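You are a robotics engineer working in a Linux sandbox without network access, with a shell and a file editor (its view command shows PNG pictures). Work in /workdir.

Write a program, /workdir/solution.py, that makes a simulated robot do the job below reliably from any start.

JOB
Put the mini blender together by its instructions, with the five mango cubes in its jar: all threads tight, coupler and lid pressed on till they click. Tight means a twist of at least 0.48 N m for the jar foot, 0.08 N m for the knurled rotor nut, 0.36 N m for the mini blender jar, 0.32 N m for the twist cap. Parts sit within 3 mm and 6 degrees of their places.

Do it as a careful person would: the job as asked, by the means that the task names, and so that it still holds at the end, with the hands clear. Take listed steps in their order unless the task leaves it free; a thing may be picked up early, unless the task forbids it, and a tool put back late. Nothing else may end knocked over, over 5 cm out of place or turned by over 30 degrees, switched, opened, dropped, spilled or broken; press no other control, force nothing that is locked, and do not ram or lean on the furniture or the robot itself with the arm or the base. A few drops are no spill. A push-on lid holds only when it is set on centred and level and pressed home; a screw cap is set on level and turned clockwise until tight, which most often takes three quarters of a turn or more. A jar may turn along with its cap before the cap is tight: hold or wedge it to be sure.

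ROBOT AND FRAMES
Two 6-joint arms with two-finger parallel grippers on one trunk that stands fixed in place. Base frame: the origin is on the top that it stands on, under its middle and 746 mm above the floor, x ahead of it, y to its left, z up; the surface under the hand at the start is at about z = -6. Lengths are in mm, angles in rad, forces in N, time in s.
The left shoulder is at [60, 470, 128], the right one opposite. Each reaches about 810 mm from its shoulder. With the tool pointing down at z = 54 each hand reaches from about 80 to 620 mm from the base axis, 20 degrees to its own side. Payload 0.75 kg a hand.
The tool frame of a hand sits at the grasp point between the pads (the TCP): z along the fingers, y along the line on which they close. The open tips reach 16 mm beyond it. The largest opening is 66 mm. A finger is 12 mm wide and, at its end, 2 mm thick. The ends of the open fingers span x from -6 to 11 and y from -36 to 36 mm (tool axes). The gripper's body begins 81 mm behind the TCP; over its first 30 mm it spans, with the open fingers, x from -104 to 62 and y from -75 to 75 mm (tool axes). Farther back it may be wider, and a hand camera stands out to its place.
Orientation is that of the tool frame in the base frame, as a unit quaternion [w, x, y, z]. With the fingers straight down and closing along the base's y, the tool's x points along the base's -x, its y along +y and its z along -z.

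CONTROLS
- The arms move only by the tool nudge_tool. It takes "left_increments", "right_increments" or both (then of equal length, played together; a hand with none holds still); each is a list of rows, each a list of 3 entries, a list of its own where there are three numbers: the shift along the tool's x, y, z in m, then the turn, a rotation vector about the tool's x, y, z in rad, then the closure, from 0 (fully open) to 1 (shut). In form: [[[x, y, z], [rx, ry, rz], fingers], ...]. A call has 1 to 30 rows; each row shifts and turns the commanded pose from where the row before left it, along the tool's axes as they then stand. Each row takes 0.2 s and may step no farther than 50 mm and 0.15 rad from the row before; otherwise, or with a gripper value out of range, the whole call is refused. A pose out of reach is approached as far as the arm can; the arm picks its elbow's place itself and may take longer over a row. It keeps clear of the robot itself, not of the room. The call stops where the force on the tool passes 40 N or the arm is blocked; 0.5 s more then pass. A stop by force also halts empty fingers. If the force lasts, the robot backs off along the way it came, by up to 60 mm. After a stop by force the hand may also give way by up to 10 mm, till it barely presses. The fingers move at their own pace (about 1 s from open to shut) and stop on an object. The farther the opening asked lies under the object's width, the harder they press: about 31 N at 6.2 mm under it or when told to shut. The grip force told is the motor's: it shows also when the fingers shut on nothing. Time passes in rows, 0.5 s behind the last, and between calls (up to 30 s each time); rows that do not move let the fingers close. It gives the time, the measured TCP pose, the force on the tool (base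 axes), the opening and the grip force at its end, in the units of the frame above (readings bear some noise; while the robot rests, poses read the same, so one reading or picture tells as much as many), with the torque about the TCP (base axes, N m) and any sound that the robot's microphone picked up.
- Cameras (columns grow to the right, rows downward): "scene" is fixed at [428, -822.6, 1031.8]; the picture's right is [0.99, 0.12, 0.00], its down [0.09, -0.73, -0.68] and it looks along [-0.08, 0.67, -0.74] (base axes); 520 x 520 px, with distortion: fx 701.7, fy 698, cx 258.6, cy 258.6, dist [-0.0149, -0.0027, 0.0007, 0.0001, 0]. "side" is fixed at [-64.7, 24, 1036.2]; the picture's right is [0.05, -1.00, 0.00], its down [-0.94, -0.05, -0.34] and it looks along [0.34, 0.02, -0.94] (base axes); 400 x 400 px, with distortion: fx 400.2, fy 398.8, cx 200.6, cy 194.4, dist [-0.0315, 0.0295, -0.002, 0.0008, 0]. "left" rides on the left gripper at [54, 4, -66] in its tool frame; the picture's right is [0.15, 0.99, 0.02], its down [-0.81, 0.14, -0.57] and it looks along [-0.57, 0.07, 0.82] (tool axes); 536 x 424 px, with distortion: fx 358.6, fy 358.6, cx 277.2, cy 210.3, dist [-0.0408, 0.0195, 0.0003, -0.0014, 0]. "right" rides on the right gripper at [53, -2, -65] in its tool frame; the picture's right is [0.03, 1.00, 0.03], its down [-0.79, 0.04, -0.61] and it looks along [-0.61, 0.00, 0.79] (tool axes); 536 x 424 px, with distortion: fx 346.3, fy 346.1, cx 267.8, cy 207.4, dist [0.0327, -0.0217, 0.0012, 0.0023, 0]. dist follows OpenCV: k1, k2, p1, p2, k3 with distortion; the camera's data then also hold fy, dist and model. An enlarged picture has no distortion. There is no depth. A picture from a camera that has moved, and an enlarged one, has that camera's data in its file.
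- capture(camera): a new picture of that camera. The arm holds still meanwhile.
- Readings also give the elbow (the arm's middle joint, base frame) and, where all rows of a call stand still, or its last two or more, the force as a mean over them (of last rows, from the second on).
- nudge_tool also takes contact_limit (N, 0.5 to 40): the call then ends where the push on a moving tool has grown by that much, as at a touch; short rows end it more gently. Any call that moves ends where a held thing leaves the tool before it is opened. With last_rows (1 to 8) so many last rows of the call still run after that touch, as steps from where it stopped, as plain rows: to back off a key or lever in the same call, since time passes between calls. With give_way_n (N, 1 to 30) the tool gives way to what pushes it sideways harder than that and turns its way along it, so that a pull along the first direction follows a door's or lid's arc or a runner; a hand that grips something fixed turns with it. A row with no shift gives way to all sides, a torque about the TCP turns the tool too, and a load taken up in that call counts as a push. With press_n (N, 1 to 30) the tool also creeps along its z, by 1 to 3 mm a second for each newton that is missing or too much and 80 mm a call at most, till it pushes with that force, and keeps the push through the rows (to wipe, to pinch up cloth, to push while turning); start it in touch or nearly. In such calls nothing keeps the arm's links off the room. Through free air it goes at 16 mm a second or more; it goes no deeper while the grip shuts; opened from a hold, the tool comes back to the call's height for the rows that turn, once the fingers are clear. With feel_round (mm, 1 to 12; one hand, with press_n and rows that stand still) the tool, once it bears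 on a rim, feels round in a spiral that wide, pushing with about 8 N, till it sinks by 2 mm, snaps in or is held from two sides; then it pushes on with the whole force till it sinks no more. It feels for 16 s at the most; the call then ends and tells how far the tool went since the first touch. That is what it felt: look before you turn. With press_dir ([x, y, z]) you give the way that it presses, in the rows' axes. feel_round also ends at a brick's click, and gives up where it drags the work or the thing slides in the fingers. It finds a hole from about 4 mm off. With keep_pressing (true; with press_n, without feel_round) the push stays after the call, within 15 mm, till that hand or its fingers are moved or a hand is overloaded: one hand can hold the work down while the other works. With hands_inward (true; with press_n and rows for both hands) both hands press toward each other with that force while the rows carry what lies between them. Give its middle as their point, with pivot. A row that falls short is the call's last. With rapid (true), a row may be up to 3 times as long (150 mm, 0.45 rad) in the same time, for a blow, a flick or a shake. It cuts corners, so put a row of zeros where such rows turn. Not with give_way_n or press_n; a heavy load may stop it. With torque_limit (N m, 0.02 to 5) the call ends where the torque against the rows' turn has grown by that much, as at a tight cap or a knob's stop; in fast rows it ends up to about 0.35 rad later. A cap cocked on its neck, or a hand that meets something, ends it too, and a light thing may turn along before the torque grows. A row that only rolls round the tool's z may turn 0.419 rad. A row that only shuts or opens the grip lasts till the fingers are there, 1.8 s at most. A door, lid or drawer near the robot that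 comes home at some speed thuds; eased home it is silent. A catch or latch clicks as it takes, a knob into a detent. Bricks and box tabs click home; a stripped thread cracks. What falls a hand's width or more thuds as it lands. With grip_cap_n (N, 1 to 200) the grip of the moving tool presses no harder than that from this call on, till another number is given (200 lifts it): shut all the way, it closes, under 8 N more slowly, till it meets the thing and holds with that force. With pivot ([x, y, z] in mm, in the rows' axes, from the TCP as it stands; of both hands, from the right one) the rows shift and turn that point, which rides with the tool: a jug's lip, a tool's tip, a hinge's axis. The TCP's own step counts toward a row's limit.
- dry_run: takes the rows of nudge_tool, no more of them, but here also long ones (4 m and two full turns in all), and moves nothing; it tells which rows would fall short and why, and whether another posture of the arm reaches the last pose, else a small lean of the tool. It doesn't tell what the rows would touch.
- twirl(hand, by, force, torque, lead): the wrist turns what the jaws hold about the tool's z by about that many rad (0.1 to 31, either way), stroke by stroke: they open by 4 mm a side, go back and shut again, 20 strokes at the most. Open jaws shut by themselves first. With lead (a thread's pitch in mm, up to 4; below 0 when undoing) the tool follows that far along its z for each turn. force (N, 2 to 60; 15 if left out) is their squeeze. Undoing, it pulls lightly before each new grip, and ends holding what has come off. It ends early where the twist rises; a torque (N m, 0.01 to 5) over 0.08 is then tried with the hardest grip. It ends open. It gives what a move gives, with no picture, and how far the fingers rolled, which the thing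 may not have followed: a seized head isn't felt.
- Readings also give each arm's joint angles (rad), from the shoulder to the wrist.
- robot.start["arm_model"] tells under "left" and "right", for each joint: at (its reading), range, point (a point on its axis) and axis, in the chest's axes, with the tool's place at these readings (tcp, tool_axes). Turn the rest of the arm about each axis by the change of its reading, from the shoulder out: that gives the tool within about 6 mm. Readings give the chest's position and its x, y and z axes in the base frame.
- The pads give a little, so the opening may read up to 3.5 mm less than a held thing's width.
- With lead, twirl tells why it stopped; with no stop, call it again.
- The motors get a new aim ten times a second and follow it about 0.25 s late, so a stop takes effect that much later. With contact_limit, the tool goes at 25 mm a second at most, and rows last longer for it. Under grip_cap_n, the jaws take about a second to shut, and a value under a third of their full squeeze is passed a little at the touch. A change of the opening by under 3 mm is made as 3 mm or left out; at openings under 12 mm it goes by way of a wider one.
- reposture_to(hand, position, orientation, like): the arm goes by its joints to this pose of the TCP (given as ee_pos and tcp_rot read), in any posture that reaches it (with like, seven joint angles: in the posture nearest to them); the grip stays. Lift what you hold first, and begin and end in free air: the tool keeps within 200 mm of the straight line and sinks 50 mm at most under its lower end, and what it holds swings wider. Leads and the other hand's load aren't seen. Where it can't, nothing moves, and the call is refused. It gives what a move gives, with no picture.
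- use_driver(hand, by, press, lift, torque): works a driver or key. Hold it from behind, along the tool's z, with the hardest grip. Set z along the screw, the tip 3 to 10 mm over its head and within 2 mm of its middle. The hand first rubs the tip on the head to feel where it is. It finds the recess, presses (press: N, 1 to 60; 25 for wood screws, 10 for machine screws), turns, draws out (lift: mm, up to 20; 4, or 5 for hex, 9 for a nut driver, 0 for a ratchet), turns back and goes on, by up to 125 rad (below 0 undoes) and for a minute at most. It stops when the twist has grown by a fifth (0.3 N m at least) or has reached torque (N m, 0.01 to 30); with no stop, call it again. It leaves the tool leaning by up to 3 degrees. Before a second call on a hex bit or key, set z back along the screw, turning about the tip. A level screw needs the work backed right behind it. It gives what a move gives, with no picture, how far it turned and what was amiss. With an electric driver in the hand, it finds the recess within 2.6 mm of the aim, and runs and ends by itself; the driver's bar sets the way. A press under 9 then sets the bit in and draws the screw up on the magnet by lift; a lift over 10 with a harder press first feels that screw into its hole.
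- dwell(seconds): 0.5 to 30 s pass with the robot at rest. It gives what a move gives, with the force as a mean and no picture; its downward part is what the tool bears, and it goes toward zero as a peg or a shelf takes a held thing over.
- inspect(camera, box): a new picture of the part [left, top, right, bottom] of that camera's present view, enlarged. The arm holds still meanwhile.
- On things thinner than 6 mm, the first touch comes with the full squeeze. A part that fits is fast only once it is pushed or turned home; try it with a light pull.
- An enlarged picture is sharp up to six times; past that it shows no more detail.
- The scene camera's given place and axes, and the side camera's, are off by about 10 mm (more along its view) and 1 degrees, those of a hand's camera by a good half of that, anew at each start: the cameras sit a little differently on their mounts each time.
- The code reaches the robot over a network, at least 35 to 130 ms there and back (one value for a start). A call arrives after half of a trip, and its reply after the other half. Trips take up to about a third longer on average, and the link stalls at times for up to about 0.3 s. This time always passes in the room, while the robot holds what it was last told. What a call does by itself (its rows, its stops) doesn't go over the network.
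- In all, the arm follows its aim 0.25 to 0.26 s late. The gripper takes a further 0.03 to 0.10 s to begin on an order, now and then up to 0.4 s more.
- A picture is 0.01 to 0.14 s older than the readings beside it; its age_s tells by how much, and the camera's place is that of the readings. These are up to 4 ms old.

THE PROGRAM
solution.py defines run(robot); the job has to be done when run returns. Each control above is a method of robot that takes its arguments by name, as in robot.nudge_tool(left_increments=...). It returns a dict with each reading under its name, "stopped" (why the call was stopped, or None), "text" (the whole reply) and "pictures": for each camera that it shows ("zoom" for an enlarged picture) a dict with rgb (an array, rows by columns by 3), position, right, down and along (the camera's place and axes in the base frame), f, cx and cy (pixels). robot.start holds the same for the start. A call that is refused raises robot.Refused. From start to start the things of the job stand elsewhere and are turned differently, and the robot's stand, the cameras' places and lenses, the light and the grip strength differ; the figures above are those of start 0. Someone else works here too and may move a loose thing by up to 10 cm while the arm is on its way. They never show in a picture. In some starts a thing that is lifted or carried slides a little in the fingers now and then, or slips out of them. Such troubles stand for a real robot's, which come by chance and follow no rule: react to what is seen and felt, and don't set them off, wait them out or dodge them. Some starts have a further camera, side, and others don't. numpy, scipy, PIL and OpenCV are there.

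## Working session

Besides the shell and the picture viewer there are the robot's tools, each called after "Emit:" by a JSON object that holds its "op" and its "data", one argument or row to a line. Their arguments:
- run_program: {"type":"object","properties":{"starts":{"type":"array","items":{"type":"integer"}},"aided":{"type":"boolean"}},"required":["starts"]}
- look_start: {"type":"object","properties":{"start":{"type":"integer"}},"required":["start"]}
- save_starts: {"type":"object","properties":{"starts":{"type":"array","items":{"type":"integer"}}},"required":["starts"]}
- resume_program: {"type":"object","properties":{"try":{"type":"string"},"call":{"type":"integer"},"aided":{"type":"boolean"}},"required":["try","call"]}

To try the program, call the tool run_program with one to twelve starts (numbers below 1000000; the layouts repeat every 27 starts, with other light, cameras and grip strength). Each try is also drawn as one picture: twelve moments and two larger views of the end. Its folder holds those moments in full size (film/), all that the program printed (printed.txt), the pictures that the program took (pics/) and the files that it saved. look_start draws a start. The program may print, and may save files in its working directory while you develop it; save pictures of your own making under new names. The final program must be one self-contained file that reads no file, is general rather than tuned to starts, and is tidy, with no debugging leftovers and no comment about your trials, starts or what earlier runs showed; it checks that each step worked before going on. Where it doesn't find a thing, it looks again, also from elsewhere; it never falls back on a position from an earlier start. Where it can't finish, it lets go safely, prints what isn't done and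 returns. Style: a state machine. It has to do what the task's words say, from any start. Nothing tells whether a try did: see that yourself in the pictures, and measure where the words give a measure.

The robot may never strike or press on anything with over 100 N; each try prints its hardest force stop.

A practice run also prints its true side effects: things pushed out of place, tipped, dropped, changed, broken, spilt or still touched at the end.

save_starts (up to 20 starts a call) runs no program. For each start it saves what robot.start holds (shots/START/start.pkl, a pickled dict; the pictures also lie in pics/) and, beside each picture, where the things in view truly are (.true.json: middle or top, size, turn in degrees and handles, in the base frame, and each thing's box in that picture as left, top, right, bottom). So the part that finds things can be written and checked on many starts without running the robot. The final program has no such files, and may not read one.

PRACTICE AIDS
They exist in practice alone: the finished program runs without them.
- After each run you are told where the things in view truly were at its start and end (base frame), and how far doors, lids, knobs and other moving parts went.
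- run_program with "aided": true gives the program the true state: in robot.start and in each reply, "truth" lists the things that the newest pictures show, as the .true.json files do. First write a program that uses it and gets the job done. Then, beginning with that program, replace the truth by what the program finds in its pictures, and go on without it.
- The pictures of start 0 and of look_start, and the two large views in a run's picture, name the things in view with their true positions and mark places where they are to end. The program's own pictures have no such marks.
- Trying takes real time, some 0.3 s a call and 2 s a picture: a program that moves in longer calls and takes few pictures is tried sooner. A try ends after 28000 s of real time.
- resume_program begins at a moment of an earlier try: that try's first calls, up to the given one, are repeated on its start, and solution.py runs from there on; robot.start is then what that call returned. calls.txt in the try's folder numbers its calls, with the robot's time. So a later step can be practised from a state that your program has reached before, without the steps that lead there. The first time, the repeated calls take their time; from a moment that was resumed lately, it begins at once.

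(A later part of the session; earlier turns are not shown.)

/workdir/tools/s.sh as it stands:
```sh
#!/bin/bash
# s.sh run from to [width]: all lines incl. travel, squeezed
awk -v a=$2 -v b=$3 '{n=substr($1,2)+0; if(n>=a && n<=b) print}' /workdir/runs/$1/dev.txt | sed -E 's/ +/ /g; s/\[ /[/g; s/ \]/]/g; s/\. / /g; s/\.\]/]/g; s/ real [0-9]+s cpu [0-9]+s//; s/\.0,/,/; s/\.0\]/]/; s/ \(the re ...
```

```bash
cd /workdir && cat src/p10_vision.py; cat tools/dev.py
```

```text
# ---------------------------------------------------------------- fitting shapes to pictures

# What an edge looks like: the colour channel that grows across it, from inside to outside.
LIGHTER, REDDER, WARMER = np.eye(3)
ANY = np.zeros(3)
OPPONENT = np.array([[1 / 3, 1, 0.5], [1 / 3, -1, 0.5], [1 / 3, 0, -1]], np.float32)


class View:
    """A picture with its camera; frame is where the camera is believed to be."""

    def __init__(self, picture):
        self.rgb = picture["rgb"]
        axes = np.array([picture["right"], picture["down"], picture["along"]]).T
        self.frame = pose(rot(rotvec(axes)), picture["position"])
        self.focal = np.array([picture["f"], picture.get("fy", picture["f"])])
        self.centre = np.array([picture["cx"], picture["cy"]])
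        self.dist = np.asarray(picture.get("dist", np.zeros(5)), float)
        self.size = np.array(self.rgb.shape[1::-1])
        self.blockers = []                  # bodies that hide things, with their poses
        self.colours = self.rgb.astype(np.float32) + 20
        self._blurred = {}

    @property
    def eye(self):
        return self.frame[:3, 3]

    def pixels(self, points):
        local = (points - self.eye) @ self.frame[:3, :3]
        depth = np.maximum(local[..., 2], 1.0)
        x, y = local[..., 0] / depth, local[..., 1] / depth
        k1, k2, p1, p2, k3 = self.dist
        r2 = np.minimum(x * x + y * y, 2.0)
        gain = 1 + r2 * (k1 + r2 * (k2 + r2 * k3))
        flat = [x * gain + 2 * p1 * x * y + p2 * (r2 + 2 * x * x),
                y * gain + 2 * p2 * x * y + p1 * (r2 + 2 * y * y)]
        return np.stack(flat, -1) * self.focal + self.centre

    def on_level(self, pixel, height):
        """Where the ray through a pixel meets a level plane."""
        flat = (np.asarray(pixel, float) - self.centre) / self.focal
        flat = cv2.undistortPoints(flat.reshape(1, 1, 2), np.eye(3), self.dist).ravel()
        ray = self.frame[:3, :3] @ np.r_[flat, 1]
        return self.eye + ray * (height - self.eye[2]) / ray[2]

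    def density(self, point):
        """Pixels per millimetre at a point."""
        return self.focal[0] / max((point - self.eye) @ self.frame[:3, 2], 30.0)

    def holds(self, pixels, margin=2):
        within = (pixels > margin) & (pixels < self.size - 1 - margin)
        return within[..., 0] & within[..., 1]

    def sees(self, points):
        clear = self.holds(self.pixels(points))
        for body, frame in self.blockers:
            back = inverse(frame)
            clear &= ~body.hides(apply(back, points), apply(back, self.eye))
        return clear

    def sample(self, pixels, blur):
        """The colour channels at an array of pixels (rows by columns by 2)."""
        step = round(2 * np.log2(max(blur, 0.7)))
        if step not in self._blurred:
            self._blurred[step] = cv2.GaussianBlur(self.colours, (0, 0), 2 ** (step / 2))
        return cv2.remap(self._blurred[step], np.clip(pixels, -9, 9999).astype(np.float32), None,
                         cv2.INTER_LINEAR, borderMode=cv2.BORDER_REPLICATE)


class Block:
    """A convex body: the planes of its faces, and points spread over its skin."""

    def __init__(self, corners, margin=0.0):
        hull = ConvexHull(corners)
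        self.faces = np.unique(hull.equations.round(6), axis=0) - [0, 0, 0, margin]
        pairs = {tuple(sorted((face[k], face[k - 1]))) for face in hull.simplices for k in range(3)}
        self.skin = np.vstack([np.linspace(start, end, int(np.linalg.norm(end - start) / 14) + 2)
                               for start, end in hull.points[sorted(pairs), :]])

    def hides(self, points, eye):
        outside = points @ self.faces[:, :3].T + self.faces[:, 3]
        rate = (eye - points) @ self.faces[:, :3].T + 1e-9
        enter = np.where(rate < 0, -outside / rate, 0).max(1)
        leave = np.where(rate > 0, -outside / rate, 1).min(1)
        return np.maximum(enter, 0) < leave


def silhouette(corners, eye, count=64):
    """Points and tangents along the outline of a convex body."""
    ray = unit(eye - corners.mean(0))
    flat = (corners - eye) @ swing(UP, ray)
    flat = flat[:, :2] / -flat[:, 2:]
    order = ConvexHull(flat).vertices
    order = np.r_[order, order[0]]
    way = np.r_[0, np.linalg.norm(np.diff(flat[order], axis=0), axis=1).cumsum()]
    share, index = np.modf(np.interp((np.arange(count) + 0.5) / count * way[-1], way, np.arange(len(way))))
    start, end = corners[order[index.astype(int)]], corners[order[index.astype(int) + 1]]
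    return start + share[:, None] * (end - start), unit(end - start)


class Shape(NamedTuple):
    """The edges of a part that stands on its origin, with z up.

    walls:    (r, z, r, z) stretches of its round section, which hide edges behind them
    rings:    (r, z, look) circles
    flanks:   (r, z, r, z, look) stretches of wall whose outline shows
    lines:    (start, end, look) straight edges; outside is to their right, seen from above
    rods:     (start, end, radius, look) round bars whose outline shows
    lumps:    (corners, look) convex bodies whose outline shows
    period:   the turn after which it looks the same again, unless it is round
    enough:   the share of its edges that a picture has to bear out
    vague:    by how much its radius may seem larger or smaller
    faint:    the contrast at which an edge counts half
    """

    walls: tuple = ()
    rings: tuple = ()
    flanks: tuple = ()
    lines: tuple = ()
    rods: tuple = ()
    lumps: tuple = ()
    period: float = 0.0
    enough: float = 0.55
    vague: float = 0.12
    faint: float = 0.006
    scale: float = 1.0

    def sized(self, scale):
        return self._replace(scale=scale)

    def hides(self, points, eye):
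        points, eye = points / self.scale, eye / self.scale
        hidden = np.zeros(len(points), bool)
        ray = unit(eye - points)
        for r0, z0, r1, z1 in self.walls:
            z1 += 1e-3 * (z1 == z0)
            slope = (r1 - r0) / (z1 - z0)
            radius, growth = r0 + slope * (points[:, 2] - z0), slope * ray[:, 2]
            a = (ray[:, :2] ** 2).sum(1) - growth ** 2 + 1e-12
            b = (points[:, :2] * ray[:, :2]).sum(1) - radius * growth
            square = b * b - a * ((points[:, :2] ** 2).sum(1) - radius ** 2)
            for sign in (-1, 1):
                way = (-b + sign * np.sqrt(np.abs(square))) / a
                z = points[:, 2] + way * ray[:, 2]
                hidden |= (square > 0) & (way > 0.8) & ((z - z0) * (z - z1) <= 0)
        return hidden

    def edges(self, eye):
        """Points on the edges seen from the eye: positions, tangents, looks and edge numbers."""
        lines, near = list(self.lines), eye / self.scale
        pieces = [(*silhouette(corners, near), look) for corners, look in self.lumps]
        for r, z, look in self.rings:
            angle = np.linspace(0, 2 * np.pi, int(np.clip(20 * np.sqrt(r), 24, 130)), endpoint=False)
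            cos, sin = np.cos(angle), np.sin(angle)
            pieces.append((np.c_[r * cos, r * sin, z + 0 * cos], np.c_[-sin, cos, 0 * cos], look))
        for r0, z0, r1, z1, look in self.flanks:
            ratio = (r0 + (r1 - r0) * (near[2] - z0) / (z1 - z0)) / (np.hypot(*near[:2]) + 1e-9)
            for side in (-1, 1) if abs(ratio) < 0.8 else ():
                out = heading(bearing(near) + side * np.arccos(ratio))
                lines.append((*[r0 * out + z0 * UP, r1 * out + z1 * UP][::side], look))
        for start, end, radius, look in self.rods:
            out = radius * unit(np.cross(np.subtract(end, start), near - start))
            lines += [(start + out, end + out, look), (end - out, start - out, look)]
        for start, end, look in lines:
            run = np.subtract(end, start, dtype=float)
            count = int(np.clip(np.linalg.norm(run), 3, 24))
            along = (np.arange(count)[:, None] + 1) / (count + 1)
            pieces.append((start + along * run, np.tile(unit(run), (count, 1)), look))
        number = np.repeat(np.arange(len(pieces)), [len(piece[0]) for piece in pieces])
        points = np.vstack([piece[0] for piece in pieces]) * self.scale
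        tangents = np.vstack([piece[1] for piece in pieces])
        looks = np.array([piece[2] for piece in pieces])[number]
        shown = ~self.hides(points, eye)
        return points[shown], tangents[shown], looks[shown], number[shown]

    @property
    def points(self):
        return self._replace(walls=()).edges(1e3 * UP)[0]

    @property
    def radius(self):
        return np.hypot(*self.points[:, :2].T).max()

    def turns(self, step):
        """Turns about z that try all the ways it can stand, moving its edges by about this step."""
        count = int(self.period * self.radius / step) + 1
        return [spin(self.period * k / count) for k in range(count)]


class Trace:
    """The visible edges of a shape at a pose, as they fall in a view."""

    def __init__(self, view, shape, frame, most=2000):
        edges = shape.edges(apply(inverse(frame), view.eye))
        shown = view.sees(apply(frame, edges[0]))
        thinned = np.flatnonzero(shown)[::shown.sum() // most + 1]
        self.local, tangents, self.looks, self.number = (column[thinned] for column in edges)
        self.view, self.frame, self.share = view, frame, shown.mean()
        self.points = apply(frame, self.local)
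        self.pixels = view.pixels(self.points)
        ahead = unit(view.pixels(apply(frame, self.local + 0.1 * tangents)) - self.pixels)
        self.normals = np.c_[-ahead[:, 1], ahead[:, 0]]

    def rates(self):
        """How far each edge point moves outward in the picture per unit of the shape's twist."""
        steps = [axis + 0 * self.local for axis in np.eye(3)] + [np.cross(axis, self.local) for axis in np.eye(3)]
        moved = self.view.pixels(apply(self.frame, self.local + 1e-3 * np.array(steps)))
        return 1e3 * ((moved - self.pixels) * self.normals).sum(2).T

    def contrast(self, change):
        """The strength of colour changes (edge points by any by 3) as each edge expects them."""
        signed = np.einsum("nkc,nc->nk", change, self.looks)
        return np.where(self.looks.any(1)[:, None], signed, np.sqrt(np.einsum("nkc,nkc->nk", change, change)))

    def nearest_edges(self, reach, faint):
        """For each point the offset of the likeliest edge within reach (px), and its weight."""
        step = max(0.5, reach / 10)
        offsets = np.arange(-round(reach / step) - 2, round(reach / step) + 3) * step
        colours = self.view.sample(self.pixels[:, None] + offsets[:, None] * self.normals[:, None], step)
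        change = np.gradient(colours, axis=1) / colours.mean(1, keepdims=True) @ OPPONENT * max(1, 1 / step)
        mixed = 2 * change
        for way in (-1, 1):
            joined = np.roll(self.number, way) == self.number
            mixed += np.where(joined[:, None, None], np.roll(change, way, 0), change)
        strength = self.contrast(mixed / 4)
        before, here, after = strength[:, :-2], strength[:, 1:-1], strength[:, 2:]
        merit = np.sqrt(np.maximum(here, 0)) * (here >= before) * (here >= after)
        merit *= np.exp(-(offsets[1:-1] / reach) ** 2)
        best = np.arange(len(merit)), merit.argmax(1)
        bend = np.maximum(2 * here[best] - before[best] - after[best], 1e-9)
        fine = np.clip((after[best] - before[best]) / (2 * bend), -0.5, 0.5)
        weight = (merit[best] > 0) * here[best] ** 2 / (here[best] ** 2 + faint ** 2)
        return offsets[1:-1][best[1]] + fine * step, weight

    def agreement(self, shifts, blur, faint):
        """How well the edges match the picture (up to 1) with the shape moved by each shift."""
        pixels = self.view.pixels(self.points[:, None] + shifts)
        across = self.normals[:, None] * max(blur, 1.0)
        along = across[..., ::-1] * [1, -1]
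        ratios = (self.view.sample(pixels + way, blur) / self.view.sample(pixels - way, blur) for way in (across, along))
        out, side = (self.contrast(np.log(ratio) @ OPPONENT) / 2 for ratio in ratios)
        match = (out * np.abs(out) - side ** 2 * ~self.looks.any(1)[:, None]) / (out ** 2 + side ** 2 + faint ** 2)
        return (match * self.view.holds(pixels)).mean(0)


class Estimate:
    """A pose, and the covariance of its shift and turn along the base's axes."""

    def __init__(self, frame, doubt, support=0.0):
        self.frame = frame
        self.doubt = np.diag(np.square(doubt, dtype=float)) if np.ndim(doubt) == 1 else doubt
        self.support = support              # the share of edges that bear it out

    @property
    def place(self):
        return self.frame[:3, 3]

    def refined(self, other):
        """This estimate and another one together; the turn about z is the other's."""
        lean = swing(self.frame[:3, 2], other.frame[:3, 2])
        gain = self.doubt @ np.linalg.inv(self.doubt + other.doubt)
        step = gain @ np.r_[other.place - self.place, rotvec(lean)]
        frame = pose(rot(step[3:] * [1, 1, 0]) @ lean.T @ other.frame[:3, :3], self.place + step[:3])
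        return Estimate(frame, self.doubt - gain @ self.doubt, max(self.support, other.support))


def fused(own, other, offset=1.2):
    """Two arms' estimates of the same things together; the other's may all be off by about this offset."""
    weights = [np.linalg.inv((mine.doubt + theirs.doubt)[:3, :3]) for mine, theirs in zip(own, other)]
    pull = sum(weight @ (mine.place - theirs.place) for weight, mine, theirs in zip(weights, own, other))
    across = shift(*np.linalg.solve(sum(weights) + np.eye(3) / offset ** 2, pull))
    return [mine.refined(Estimate(across @ theirs.frame, theirs.doubt, theirs.support))
            for mine, theirs in zip(own, other)]


def rotated(doubt, axes):
    return block_diag(axes, axes) @ doubt @ block_diag(axes, axes).T


def fit(view, shape, guess, spread, reach=3.0, anchor=None):
    """Pull a shape onto the edges within reach (mm); spread is how far its twist may stray from the anchor.

    Returns its pose, the information matrix of that, the share of edges found, and the edges."""
    frame, anchor = guess, guess if anchor is None else anchor
    prior = np.diag(1 / np.square(spread))
    for remaining in (1, 0.8, 0.6, 0.4, 0.25, 0.15, 0, 0):
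        trace = Trace(view, shape, frame)
        if len(trace.points) < 20 or trace.share < 0.2:
            return guess, np.zeros((6, 6)), 0.0, trace
        density = view.density(trace.points.mean(0))
        span = max(remaining * reach * density, 0.5 * density, 2.0)
        offset, weight = trace.nearest_edges(span, shape.faint)
        rates, strayed, step = trace.rates(), twist_of(inverse(anchor) @ frame), np.zeros(6)
        for width in (1.0, 0.6, 0.4, 0.3):
            agree = weight / (1 + ((offset - rates @ step) / (width * span)) ** 2) ** 2
            weighted = rates.T * agree / (0.5 * span) ** 2
            step = np.linalg.solve(weighted @ rates + prior, weighted @ offset - prior @ strayed)
        frame = frame @ motion(step)
    return frame, weighted @ rates, np.mean(weight * (np.abs(offset - rates @ step) < 0.4 * span)), trace


def grid(radius, step):
    """Points of a square grid within a circle."""
    line = np.arange(-(radius // step), radius // step + 1) * step
    points = np.stack(np.meshgrid(line, line, [0]), -1).reshape(-1, 3)
    return points[np.linalg.norm(points, axis=1) <= radius]


def search(view, shape, guesses, shifts, step, faint=0.01, count=3):
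    """The best few poses among the guesses moved by the shifts, with their scores."""
    found = []
    for guess in guesses:
        trace = Trace(view, shape, guess, 160)
        if len(trace.points) < 12:
            continue
        blur = 0.6 * step * view.density(trace.points.mean(0))
        likely = shifts
        if len(shifts) > 1000:
            likely = shifts[np.argsort(-Trace(view, shape, guess, 24).agreement(shifts, blur, faint))[:1000]]
        scores = trace.agreement(likely, blur, faint)
        found += [(scores[k], shift(*likely[k]) @ guess) for k in np.argsort(-scores)[:8 * count]]
    best = []
    for score, frame in sorted(found, key=lambda item: -item[0]):
        if len(best) < count and all(np.linalg.norm((frame - other)[:3, 3]) > 2.5 * step for _, other in best):
            best.append((score, frame))
    return best


def match(view, shape, guess, radius, tilt=0.01, any_turn=False):
    """The best estimate for a shape within a radius (mm) and a tilt (rad) of a guess."""
    spread = [radius, radius, radius, tilt, tilt, 0.15 if shape.period else 1e-4]
    ray = unit(apply(guess, shape.points.mean(0)) - view.eye)
    starts = [guess @ turn for turn in shape.turns(max(3, radius / 4))] if any_turn else [guess]
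    fits, span = [fit(view, shape, guess, spread, 1.5)], radius
    while span > 1.4:
        step = max(span / 10, 0.4)
        starts = [shift(*depth * span * ray) @ start for start in starts for depth in (-0.5, 0, 0.5)]
        for _, start in search(view, shape, starts, grid(span, step) @ swing(UP, ray).T, step, count=4):
            anchor = pose((upright(start) if any_turn else guess)[:3, :3], guess[:3, 3])
            fits += [fit(view, shape, start, spread, reach * step, anchor) for reach in (1.5, 4)]
        frame, information, support, trace = max(fits, key=lambda found: found[2])
        starts, span = [frame], span / 4
    if not support:
        return Estimate(guess, spread)
    doubt = 4 * np.linalg.inv(information + np.diag(1 / np.square(spread)))
    lever, height = np.eye(6), trace.local[:, 2].mean()
    lever[0, 4], lever[1, 3] = -height, height
    doubt = rotated(doubt + lever @ np.diag([0.3, 0.3, 0.4, 0.004, 0.004, 0.01]) ** 2 @ lever.T, frame[:3, :3])
    misjudged_size = (frame[:3, 3] - view.eye) * shape.vague / np.median(np.hypot(*trace.local[:, :2].T))
    doubt[:3, :3] += np.outer(misjudged_size, misjudged_size)
    return Estimate(frame, doubt, support)




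# ---------------------------------------------------------------- DEV HARNESS (not in the final program)
import pickle, sys, os, types, time, builtins, traceback
np.set_printoptions(precision=2,suppress=True,linewidth=240)
TRUE={BASE:'mini blender base',COUPLER:'drive coupler',FOOT:'jar foot',ROTOR:'four-winged rotor',NUT:'knurled rotor nut',RING:'sealing ring',JAR:'mini blender jar',LID:'mini blender lid',CAP:'twist cap',CUBE:'mango cube'}
SKIP=[]; TW=[]; SPY=None; LOGF=None; RESUME=None; STOP=None; FIX=None; T0=time.time()
class Done(Exception): pass
def log(*a):
    if LOGF is None: return builtins.print(*a)
    builtins.print(f'[{SPY.n}]',*a,file=LOGF,flush=True)
def print(*a,**k):
    builtins.print(*a,**k)
    if LOGF: log('!!',*a)
class Spy:
    def __init__(s,robot,n=0):
        s.r=robot; s.start=robot.start; s.Refused=robot.Refused; s.n=n; s.truth={}; s.cubes=[]; s.note(robot.start); s.f=open('log.pkl','wb'); s.v=open('views.pkl','wb'); s.pics=0; s.t=0
    def note(s,r):
        for t in r.get('truth') or []:
            s.truth[t['name']]=t
            if t['name']=='mango cube': s.cubes=[c for c in s.cubes if np.linalg.norm(np.subtract(c['centre'],t['centre']))>12]+[t]
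    def __getattr__(s,name):
        def f(**k):
            r=getattr(s.r,name)(**k); s.n+=1; s.note(r); s.pics+=name in('inspect','capture'); s.t=r.get('time_s',s.t)
            pickle.dump((s.n,name,k,{a:b for a,b in r.items() if a not in('pictures','text')}),s.f); s.f.flush()
            known=('time_s','left_','right_','chest','truth','pictures','text','stopped','left joints','right joints','stops so far','head pan')
            ex={a:b for a,b in r.items() if not a.startswith(known)}
            if r['stopped'] or (ex and name not in('inspect','capture')): log('   >>',name,r['stopped'] or '',ex or '')
            return r
        return f
def true_frame(t):
    c=np.array(t['centre'],float); c[2]-=t['size'][2]/2; y=np.radians(t['yaw']); c[2]=(c[2]+t['foot_top_z'][0])/2
    if t['name']=='mini blender jar': c-=heading(y)*(t['size'][0]-t['size'][1])/2
    return pose(rot(y*UP),c)
def off(part,frame):
    T=SPY.cubes if part is CUBE else [SPY.truth[TRUE[part]]] if TRUE[part] in SPY.truth else []
    if not T: return f'at {frame[:3,3].round(1)}'
    return f'at {frame[:3,3].round(1)} off {min((frame[:3,3]-true_frame(t)[:3,3] for t in T),key=np.linalg.norm).round(1)}'
def truly(part):
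    t,b=SPY.truth.get(TRUE[part]),SPY.truth.get(TRUE[BASE])
    if not t or not b: return ''
    l=SPY.truth.get(TRUE[LID]) if part is CAP else None
    return f"TRUE {((true_frame(t)-true_frame(b))[:3,3]-part.seat*JOB.room.scale*UP).round(1)} yaw {t['yaw']:.0f} tilt {t['tilt']} base yaw {b['yaw']:.0f} tilt {b['tilt']} {b['centre'][:2]}"+(f" lid yaw {l['yaw']:.0f}" if l else '')
def measured(job,expected,own,other,part,seat):
    rel=lambda a,b:f'{(a.place-b.place).round(1)}({a.support:.2f})' if a.support else '--'
    log('  measure',job.part.name,'rel',(part.place-seat.place).round(1),'tilt',np.degrees(part.frame[:2,2]).round(1),'| moved',(part.place-expected.place).round(1),'own',rel(own[0],part),rel(own[1],seat),'other',rel(other[0],part),rel(other[1],seat),truly(job.part))
def named(o):
    for k,v in globals().items():
        if v is o: return k
class _P(pickle.Pickler):
    def persistent_id(s,o):
        if o is SPY: return 'robot'
        if isinstance(o,(type,types.FunctionType)) and globals().get(o.__name__) is o and o.__module__==_P.__module__: return o.__name__
        if isinstance(o,(Part,Block)): return named(o)
        if isinstance(o,np.ndarray) and o.size>100000: return 'None'
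class _U(pickle.Unpickler):
    def persistent_load(s,p): return SPY if p=='robot' else globals().get(p)
def keep(view,**k):
    B=[(b.faces,f) if isinstance(b,Block) else (b,f) for b,f in view.blockers]
    _P(SPY.v).dump(dict(n=SPY.n,pic=SPY.pics-1,frame=view.frame,blockers=B,truth=dict(SPY.truth),cubes=SPY.cubes,state=STATE,part=JOB.to_do and JOB.part,built=list(JOB.room.built),scale=JOB.room.scale,**k)); SPY.v.flush()
def seen(camera,view,shape,guess,found,radius,tilt,any_turn):
    kind=[p for p in TRUE if p.shape.rings is shape.rings and p.shape.lumps is shape.lumps]
    keep(view,kind=kind[0] if kind else None,shape=None if kind else shape,guess=guess,found=found,args=(radius,tilt,any_turn),hand=camera.arm.name)
    if found.support<shape.enough: log('   unseen',camera.arm.name,kind[0].name if kind else 'stack',round(found.support,2))
def scanned(view,centre,hints): keep(view,kind='scan',centre=centre,hints=hints)
def draw(view,items,name): pass
def enter(job,state):
    global JOB,STATE
    JOB=job; STATE=state.__name__
    os.makedirs('ck',exist_ok=True)
    if not os.path.exists(f'ck/{SPY.n}.pkl'):
        with open(f'ck/{SPY.n}.pkl','wb') as f: _P(f).dump((job,state.__name__))
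    tag=f"{job.part.name if job.to_do else ''}:{STATE}"
    log('==',tag,f'sim {SPY.t:.0f}s real {time.time()-T0:.0f}s cpu {time.process_time():.0f}s')
    if STOP and STOP in tag and SPY.n>(RESUME[1] if RESUME else 0): raise Done
def run(robot):
    global SPY,LOGF
    LOGF=open('dev.txt','w'); SPY=Spy(robot,RESUME[1] if RESUME else 0)
    if RESUME:
        job,state=_U(open(f'/workdir/runs/{RESUME[0]}/ck/{RESUME[1]}.pkl','rb')).load()
        if FIX: state=FIX(job) or state
    else:
        job,state=Job(SPY),'calibrate'
        for p in SKIP: job.to_do.remove(p)
    try: job.work(getattr(job,state))
    except Done: pass
    except Exception: log(traceback.format_exc()); raise
```

```bash
cd /workdir && tools/s.sh 051_start1 470 720 230 | head -120
```

```text
[470] face right [459.91 -203.22 102.26] 240.0 [0.05 1] [-0 0 0 0]
[470] travel right [454.32 -255.73 236.85] level 0 spare 60 25
[472] located jar at [459.7 -203.1 -1.5] off [-3.7 -4.3 -0.3]
[472] == jar:pick sim 850s
[472] plan jar right lean -0.5 merit -0.35
[472] face left [306.15 91.7 120.61] 320 [0.5 0] [0.2 0 0.6 0]
[472] travel left [118.46 150.04 240.62] level 0 spare 3 29
[474] seat at [307.1 91.4 -1.1] off [-0.9 -2.6 3.6] 0.71
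[474] travel right [415.36 -211.53 149.28] level 0 spare 4 6
[476] take jar at [460.6 -200.6 -0.8] off [-2.7 -1.8 0.4] 0.65
[481] gripped 3.1 3.0 [-0.6 -0.1 0.8] [-1 -0.2 1.8]
[482] == jar:place sim 872s
[482] travel right [337.32 61.71 255.06] level 400 spare -11 27
[487] unseen left jar 0.34
[488] measure jar rel [-2.8 -3.6 22.5] tilt [0.9 2.4] | moved [-0.4 -2.2 -5.8] own [-0.2 0.2 -1.2](0.52) [-0.1 -0 -0.4](0.68) other -- [0.5 1 -0.1](0.70) TRUE [9.9 7 5.3] yaw -126 tilt 10 base yaw 88 tilt 0 [308, 94]
[502] unseen left jar 0.31
[503] measure jar rel [2.9 3.2 18.6] tilt [-1.2 -2.3] | moved [1.5 2.8 3] own [0.1 -0.1 0.7](0.50) [-0.1 0 -0.4](0.69) other -- [1.3 0.5 0.1](0.72) TRUE [6.6 8.2 4.8] yaw -125 tilt 11 base yaw 88 tilt 0 [308, 94]
[511] !! jar, place: stopped in row 2 (right hand): the force on the tool passed its limit at 40 N
[511] == jar:recover sim 907s
[513] face left [305.49 91.14 119.95] 320 [0.5 0] [0.2 0 0.6 0]
[513] travel left [117.92 149.84 239.96] level 0 spare 15 1
[515] seat at [307.2 91.3 -1.8] off [-0.8 -2.7 3] 0.71
[515] == jar:place sim 911s
[515] travel right [336.46 61.06 257.36] level 0 spare 4 2
[519] unseen left jar 0.31
[520] measure jar rel [1.3 2.2 34.4] tilt [-1.2 -0.7] | moved [2.2 1.2 -2.8] own [-0.1 0.1 -0.6](0.53) [-0.1 -0 -0.3](0.70) other -- [0.4 0.6 0.3](0.69) TRUE [6.3 6.3 22.3] yaw -124 tilt 9 base yaw 88 tilt 0 [308, 94]
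[534] unseen left jar 0.3
[535] measure jar rel [3.1 -2.3 13.6] tilt [0.4 0.9] | moved [-0.1 -0.7 0.4] own [0 -0 0.1](0.50) [-0.1 0 -0.4](0.67) other -- [0.9 0.3 0.3](0.71) TRUE [7.9 9 4.8] yaw -126 tilt 10 base yaw 88 tilt 0 [308, 94]
[549] unseen left jar 0.3
[550] measure jar rel [-2.9 -0.3 18.7] tilt [-0.1 -0.7] | moved [-0.4 0.1 3.4] own [0.1 -0.1 0.6](0.48) [-0.1 0 -0.5](0.67) other -- [0.8 0.5 0.5](0.68) TRUE [3.3 9.3 4.3] yaw -124 tilt 11 base yaw 88 tilt 0 [308, 94]
[564] unseen left jar 0.3
[565] measure jar rel [3.7 -1.6 20.1] tilt [-0.2 -0.8] | moved [-0 0.2 3.3] own [0.2 -0.2 0.8](0.51) [-0.1 0 -0.5](0.68) other -- [1.2 0.3 0.4](0.69) TRUE [7.9 8 4.3] yaw -126 tilt 10 base yaw 87 tilt 0 [308, 94]
[579] unseen left jar 0.3
[580] measure jar rel [-6.1 1.4 17.5] tilt [-0.8 0.1] | moved [0.9 -1.3 6.1] own [0.3 -0.5 1.8](0.48) [-0.1 0 -0.4](0.68) other -- [1.5 0 0.3](0.68) TRUE [-0.5 11.9 3.8] yaw -121 tilt 11 base yaw 87 tilt 0 [308, 94]
[581] !! jar, place: stopped in row 7 (right hand): the force on the tool passed its limit at 40 N
[581] == jar:recover sim 974s
[583] face left [305.37 91.35 119.91] 320 [0.5 0] [0.2 0 0.6 0]
[583] travel left [117.8 150.05 239.93] level 0 spare 15 1
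[585] seat at [307 91.4 -1.8] off [-1 -2.6 2.9] 0.7
[585] == jar:place sim 979s
[585] travel right [337.42 62.85 246.36] level 0 spare 4 2
[589] unseen left jar 0.35
[590] measure jar rel [-4.2 0.5 39.6] tilt [0.3 -0.6] | moved [-1.9 -0.4 1.9] own [0 -0.1 0.4](0.47) [-0 -0 -0.1](0.67) other -- [0.2 0.8 0.1](0.70) TRUE [3.2 7 26.3] yaw -120 tilt 9 base yaw 87 tilt 0 [308, 94]
[604] unseen left jar 0.33
[605] measure jar rel [5.5 -0.6 16.2] tilt [-0.7 -0.4] | moved [1.9 0.5 -0.8] own [0 0 -0.1](0.53) [-0.1 0.1 -0.4](0.71) other -- [1 -0.1 0.2](0.71) TRUE [9.5 7.9 5.8] yaw -121 tilt 10 base yaw 87 tilt 0 [308, 94]
[619] unseen left jar 0.33
[620] measure jar rel [0.7 3 19] tilt [-0.2 -1.5] | moved [-1.4 1.1 2.5] own [0 -0.1 0.4](0.52) [-0.1 0 -0.3](0.69) other -- [1.5 0.2 0](0.70) TRUE [7.5 8.9 4.8] yaw -121 tilt 10 base yaw 87 tilt 0 [308, 94]
[623] !! jar, place: stopped in row 2 (right hand): the force on the tool passed its limit at 40 N
[623] == jar:recover sim 1016s
[625] face left [305.26 91.36 119.89] 320 [0.5 0] [0.2 0 0.6 0]
[625] travel left [117.69 150.1 239.9] level 0 spare 15 1
[627] seat at [307.2 91.8 -1.8] off [-0.8 -2.2 2.9] 0.7
[627] == jar:place sim 1020s
[627] travel right [338.76 64.27 243.43] level 0 spare 4 1
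[631] unseen left jar 0.33
[632] measure jar rel [-1.7 2.8 38.6] tilt [-0.4 -0.9] | moved [0.2 0.9 0.1] own [-0 0 -0](0.52) [-0.1 -0 -0.2](0.64) other -- [0.6 0.8 0](0.71) TRUE [6 8.2 23.8] yaw -119 tilt 10 base yaw 87 tilt 0 [308, 94]
[646] unseen left jar 0.32
[647] measure jar rel [7.9 -1.3 14.8] tilt [-0.5 -0.2] | moved [1.6 0.8 -1.6] own [0.1 -0 -0.2](0.51) [-0.1 -0 -0.2](0.66) other -- [1.3 0.7 -0](0.69) TRUE [11.8 6.7 5.8] yaw -122 tilt 9 base yaw 87 tilt 0 [308, 94]
[661] unseen left jar 0.33
[662] measure jar rel [-1.9 0.9 19.5] tilt [0.5 -0.8] | moved [-2.2 -0 3.3] own [-0 -0 0.5](0.50) [-0.1 0 -0.2](0.67) other -- [1.4 0.4 -0.1](0.70) TRUE [6.5 8.9 4.8] yaw -121 tilt 10 base yaw 87 tilt 0 [308, 94]
[676] unseen left jar 0.31
[677] measure jar rel [3.5 -0.8 18.9] tilt [-0.8 -0.7] | moved [0.8 -0.1 3.5] own [0.3 -0.4 1.4](0.56) [-0.2 0 -0.4](0.67) other -- [1.9 0.2 0](0.70) TRUE [8.2 8 5.3] yaw -120 tilt 10 base yaw 87 tilt 0 [308, 94]
[683] unseen left jar 0.32
[684] measure jar rel [-2.3 -2.2 13] tilt [1 0.4] | moved [-2.5 -2 -0.6] own [0 -0.1 -0.1](0.46) [-0.1 0 -0.3](0.68) other -- [1.9 0.1 -0.1](0.69) TRUE [5.4 8.5 4.3] yaw -117 tilt 11 base yaw 87 tilt 0 [308, 94]
[685] !! jar, place: stopped in row 4 (right hand): the force on the tool passed its limit at 40 N
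[685] == jar:recover sim 1074s
[687] face left [305.05 91.74 119.91] 320 [0.5 0] [0.2 0 0.6 0]
[687] travel left [117.49 150.46 239.93] level 0 spare 15 1
[689] seat at [307.2 91.7 -1.8] off [-0.8 -2.3 2.9] 0.71
[689] == jar:place sim 1079s
[689] travel right [339.85 66.22 239.63] level 0 spare 4 1
[693] unseen left jar 0.34
[694] measure jar rel [-4.5 -2.2 39.5] tilt [-0.1 -0.5] | moved [-5.4 -4 -1.3] own [-0.4 0.2 -0.8](0.38) [-0 -0 -0](0.65) other -- [0.4 0.7 -0](0.71) TRUE [6.9 7.2 31.8] yaw -112 tilt 13 base yaw 87 tilt 0 [308, 94]
[703] !! jar, place: stopped in row 2 (right hand): the force on the tool passed its limit at 43 N
[703] == jar:recover sim 1094s
[705] face left [306.76 91.08 119.9] 320 [0.5 0] [0.2 0 0.6 0]
[705] travel left [119.05 149.36 239.91] level 0 spare 15 1
[707] seat at [307.1 91.5 -1.8] off [-0.9 -2.5 2.9] 0.72
[707] == jar:place sim 1098s
[707] travel right [344.59 69.61 241.03] level 0 spare 4 1
[712] measure jar rel [0.4 2.2 39.1] tilt [-0.3 -0.5] | moved [1.9 1.4 -0.7] own [-0.9 -0.8 -0.4](0.47) [0.3 0.3 0.4](0.66) other [4.5 0.9 -1.1](0.36) [0.7 0.6 0.3](0.71) TRUE [6.3 6.4 35.8] yaw -110 tilt 9 base yaw 87 tilt 0 [308
```

```bash
cd /workdir && cat tools/lib.py tools/see.py tools/trace.py; grep -n ">>.*force" runs/051_start21/dev.txt
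```

```text
import sys,glob,pickle,json,os,time
import numpy as np
for _f in sorted(glob.glob('/workdir/src/p[0-9]*.py'))+['/workdir/tools/dev.py']: exec(compile(open(_f).read(),_f,'exec'))
sys.path.insert(0,'/workdir/tools')
from truth import truth
from PIL import Image
SC=[1.036,0.99,0.975,1.,0.986,1.026,0.964,1.008,0.997,0.997,0.966,0.966,1.031,0.975,1.031,1.031,1.011,0.986,0.966,0.984,1.017,0.994,1.017,1.01,1.023,1.017,0.982]
def load(f):
    p=json.load(open(f+'.json')); p['rgb']=np.array(Image.open(f+'.png').convert('RGB')); return p
def overlay(view,items,k=1,crop=None,text='',gamma=.75):
    im=cv2.resize(((view.rgb/255.)**gamma*255).astype(np.uint8),None,fx=k,fy=k,interpolation=cv2.INTER_CUBIC); P=[]
    for (shape,frame),col in zip(items,[(0,255,0),(0,255,255),(255,0,255),(255,255,0)]*29):
        t=Trace(view,shape,frame); p=(t.pixels+.5)*k-.5; P.append(p)
        for x,y in np.round(p).astype(int): im[y:y+1+(k>1),x:x+1+(k>1)]=col
    if crop and len(np.vstack(P)):
        P=np.vstack(P); c=(P.min(0)+P.max(0))/2; r=np.ptp(P,axis=0).max()*.6+4
        M=np.array([[crop/2/r,0,crop/2-c[0]*crop/2/r],[0,crop/2/r,crop/2-c[1]*crop/2/r]])
        im=cv2.warpAffine(im,M,(crop,crop),flags=cv2.INTER_AREA)
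    cv2.putText(im,text,(2,12),0,.42,(255,255,0))
    return im
def sheet(ims,cols,out='/tmp/m.png'):
    h=max(i.shape[0] for i in ims); w=max(i.shape[1] for i in ims); cols=min(cols,len(ims))
    W=np.zeros((h*((len(ims)+cols-1)//cols),w*cols,3),np.uint8)
    for k,i in enumerate(ims): W[h*(k//cols):h*(k//cols)+i.shape[0],w*(k%cols):w*(k%cols)+i.shape[1]]=i
    Image.fromarray(W).save(out)
def rundir(run): return glob.glob(f'/workdir/runs/{run}')[0]
def runs(pat): return [os.path.basename(d) for d in sorted(glob.glob(f'/workdir/runs/{pat}'))]
def _all(f):
    f=open(f,'rb')
    while True:
        try: yield _U(f).load()
        except EOFError: return
def readlog(run): return list(_all(rundir(run)+'/log.pkl'))
def loadck(run,n): return _U(open(f'{rundir(run)}/ck/{n}.pkl','rb')).load()[0]
class Rec(dict):
    __getattr__=dict.get
    @property
    def view(o):
        v=View(load(o.file)); v.frame=o.frame
        for b,f in o.blockers:
            if isinstance(b,np.ndarray): B=Block.__new__(Block); B.faces=b; b=B
            v.blockers.append((b,f))
        return v
    @property
    def sh(o): return o.shape or o.kind.shape.sized(o.scale)
def views(run):
    R=[Rec(o) for o in _all(rundir(run)+'/views.pkl')]
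    F=sorted(glob.glob(rundir(run)+'/pics/*.png'),key=lambda f:int(os.path.basename(f).split('_')[0]))
    F=F[-sum(l[1] in('capture','inspect') for l in readlog(run)):]
    for o in R: o['file']=F[o.pic][:-4]; o['run']=run
    return R
import re
def gauge(r): return np.array(re.findall(r'survey right.*off \[(.*?)\]',open(rundir(r)+'/dev.txt').read())[-1].split(),float)
# see.py run from to [cols] [size]: overlays of the looks (green found, cyan guess)
exec(open('/workdir/tools/lib.py').read())
r,a,b=sys.argv[1],int(sys.argv[2]),int(sys.argv[3]); cols=int(sys.argv[4]) if len(sys.argv)>4 else 4; size=int(sys.argv[5]) if len(sys.argv)>5 else 400
ims=[]
for o in views(r):
    if a<=o.n<=b:
        v=o.view; k=1
        im=overlay(v,[] if o.kind=='scan' else [(o.sh,o.found.frame)],k=k)
        im=cv2.resize(im,None,fx=size/im.shape[1],fy=size/im.shape[1],interpolation=cv2.INTER_AREA)
        cv2.putText(im,f"{o.n} {o.hand} {getattr(o.kind,'name',o.kind)} {o.found.support if o.found else 0:.2f}",(2,12),0,.45,(255,255,0)); ims.append(im)
sheet(ims,cols)
# trace.py run from to : readings per call
exec(open('/workdir/tools/lib.py').read())
r,a,b=sys.argv[1],int(sys.argv[2]),int(sys.argv[3])
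ck=max(int(os.path.basename(f)[:-4]) for f in glob.glob(rundir(r)+'/ck/*.pkl') if int(os.path.basename(f)[:-4])<=a)
job=loadck(r,ck); print('base',job.room.base.place)
for n,name,k,rep in readlog(r):
    if a<=n<=b and name=='nudge_tool':
        job.link.readings.update(rep); arm=[x for x in job.room.arms if x.name+'_increments' in k][0]
        print(n,arm.name[0],len(k[arm.name+'_increments']),'tip',(apply(arm.frame,TIP)-job.room.base.place).round(1),'q',arm.joints,'F',arm.reading('wrist_force').round(0),'M',arm.reading('torque'),'op',arm.opening,(rep['stopped'] or '')[25:60])
564:[977]    >> nudge_tool stopped in row 4 (right hand): the force on the tool passed its limit at 40 N (the readings are from after the stop); the commanded pose is now the measured one {'heard': 'snap'}
```

```bash
cd /workdir && python3 tools/see.py 051_start1 476 503 4 400 && python3 tools/trace.py 051_start1 477 511 | cut -c1-220
```

```text
base [306.15  91.7   -1.13]
477 r 2 tip [ 111.3 -303.4  144.2] q [ 0.81 -1.01  1.19 -0.35  1.53 -1.17] F [0. 2. 3.] M [-0.13  0.25 -0.12] op 21.4 
478 r 7 tip [ 119.6 -315.6  121.4] q [ 0.78 -1.    1.26 -0.35  1.45 -1.16] F [1. 2. 3.] M [-0.21  0.2  -0.1 ] op 21.4 
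479 r 2 tip [ 119.5 -314.8  119.6] q [ 0.78 -1.    1.26 -0.35  1.45 -1.16] F [-0.  1.  3.] M [-0.24  0.09 -0.08] op 21.4 
480 r 3 tip [ 121.  -317.4  114.5] q [ 0.77 -1.    1.27 -0.35  1.44 -1.16] F [0. 2. 3.] M [-0.21  0.1  -0.1 ] op 21.4 
481 r 5 tip [ 121.4 -317.3  113.5] q [ 0.77 -1.    1.28 -0.35  1.43 -1.16] F [1. 1. 4.] M [-0.09  0.28 -0.13] op 3.1 
482 r 5 tip [ 122.  -317.2  141.5] q [ 0.77 -1.02  1.21 -0.35  1.51 -1.2 ] F [ 2.  2. -6.] M [ 0.08 -0.13  0.07] op 2.4 
483 r 30 tip [  46.8 -130.4  342.8] q [ 1.05 -0.91  0.32 -0.17  1.77 -2.49] F [2. 3. 5.] M [-0.28  0.05 -0.12] op 2.0 
484 r 10 tip [ 28.3 -30.5 253.1] q [ 1.13 -0.8   0.48 -0.08  1.43 -2.66] F [-1.  1.  3.] M [-0.37  0.09  0.02] op 2.0 
489 r 4 tip [ 35.  -35.1 250.3] q [ 1.12 -0.89  0.66 -0.1   1.28 -2.61] F [ 7. 13. 10.] M [-0.31  0.16  0.04] op 2.0 
490 r 2 tip [ 34.7 -35.8 250.3] q [ 1.12 -0.89  0.66 -0.1   1.28 -2.61] F [-2. -6.  2.] M [ 0.18 -0.32  0.  ] op 2.0 
491 r 2 tip [ 34.6 -35.7 250.3] q [ 1.12 -0.89  0.66 -0.1   1.28 -2.61] F [-1. -7.  5.] M [ 0.22 -0.4  -0.05] op 2.0 
492 r 2 tip [ 34.4 -35.5 250.3] q [ 1.12 -0.89  0.66 -0.1   1.28 -2.61] F [ 1. -6. 10.] M [-0.02 -0.51 -0.15] op 2.0 
493 r 2 tip [ 34.3 -35.4 250.3] q [ 1.12 -0.89  0.66 -0.1   1.28 -2.61] F [-1. -9.  9.] M [ 0.12 -0.53 -0.05] op 2.0 
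494 r 2 tip [ 34.2 -35.1 250.4] q [ 1.12 -0.88  0.65 -0.1   1.29 -2.61] F [ 1. -9. 12.] M [ 0.05 -0.5  -0.09] op 2.0 
495 r 2 tip [ 33.9 -34.5 250.5] q [ 1.12 -0.89  0.65 -0.1   1.29 -2.61] F [ 2. -8. 17.] M [-0.16 -0.54 -0.14] op 2.0 
496 r 2 tip [ 33.9 -33.6 250.1] q [ 1.12 -0.88  0.65 -0.1   1.29 -2.61] F [ 4. -6. 19.] M [-0.06 -0.64 -0.17] op 2.0 
497 r 2 tip [ 29.4 -32.1 246.4] q [ 1.13 -0.88  0.65 -0.09  1.29 -2.62] F [ 3. -7. 20.] M [ 0.07 -0.73 -0.17] op 2.4 
498 r 2 tip [ 29.1 -32.2 246.3] q [ 1.13 -0.88  0.66 -0.09  1.29 -2.61] F [ 6. -0. 25.] M [ 0.05 -0.49 -0.11] op 2.4 
499 r 2 tip [ 29.  -32.3 245.1] q [ 1.13 -0.88  0.66 -0.09  1.28 -2.61] F [ 6. -0. 28.] M [ 0.06 -0.49 -0.18] op 2.4 
504 r 2 tip [ 28.6 -32.5 244.7] q [ 1.13 -0.85  0.59 -0.09  1.35 -2.62] F [ -2. -18.  15.] M [ 0.13 -0.67 -0.15] op 2.4 
505 r 2 tip [ 28.  -30.8 244.8] q [ 1.13 -0.84  0.57 -0.08  1.36 -2.62] F [ -2. -18.  16.] M [ 0.22 -0.58 -0.1 ] op 2.4 
506 r 2 tip [ 27.9 -30.9 244.7] q [ 1.13 -0.83  0.57 -0.08  1.37 -2.63] F [ 2. -8. 25.] M [ 0.02 -0.29 -0.16] op 2.4 
507 r 2 tip [ 28.6 -31.6 244.4] q [ 1.13 -0.84  0.57 -0.09  1.36 -2.63] F [ -3. -19.  19.] M [ 0.22 -0.34 -0.15] op 2.4 
508 r 2 tip [ 28.9 -31.2 244.4] q [ 1.13 -0.83  0.56 -0.09  1.37 -2.63] F [  0. -11.  25.] M [-0.34 -0.31 -0.19] op 2.4 
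509 r 2 tip [ 29.  -30.6 244.4] q [ 1.13 -0.83  0.56 -0.09  1.37 -2.63] F [ -3. -19.  22.] M [-0.01 -0.55 -0.18] op 2.4 
510 r 2 tip [ 29.5 -29.2 244.3] q [ 1.13 -0.83  0.57 -0.09  1.36 -2.63] F [ 8.  2. 38.] M [-0.47 -0.1  -0.18] op 2.4 
511 r 2 tip [ 30.9 -29.2 244.3] q [ 1.12 -0.83  0.57 -0.09  1.35 -2.63] F [-3. -7. -4.] M [ 0.25 -0.11  0.04] op 2.4 and): the force on the tool passed 
```

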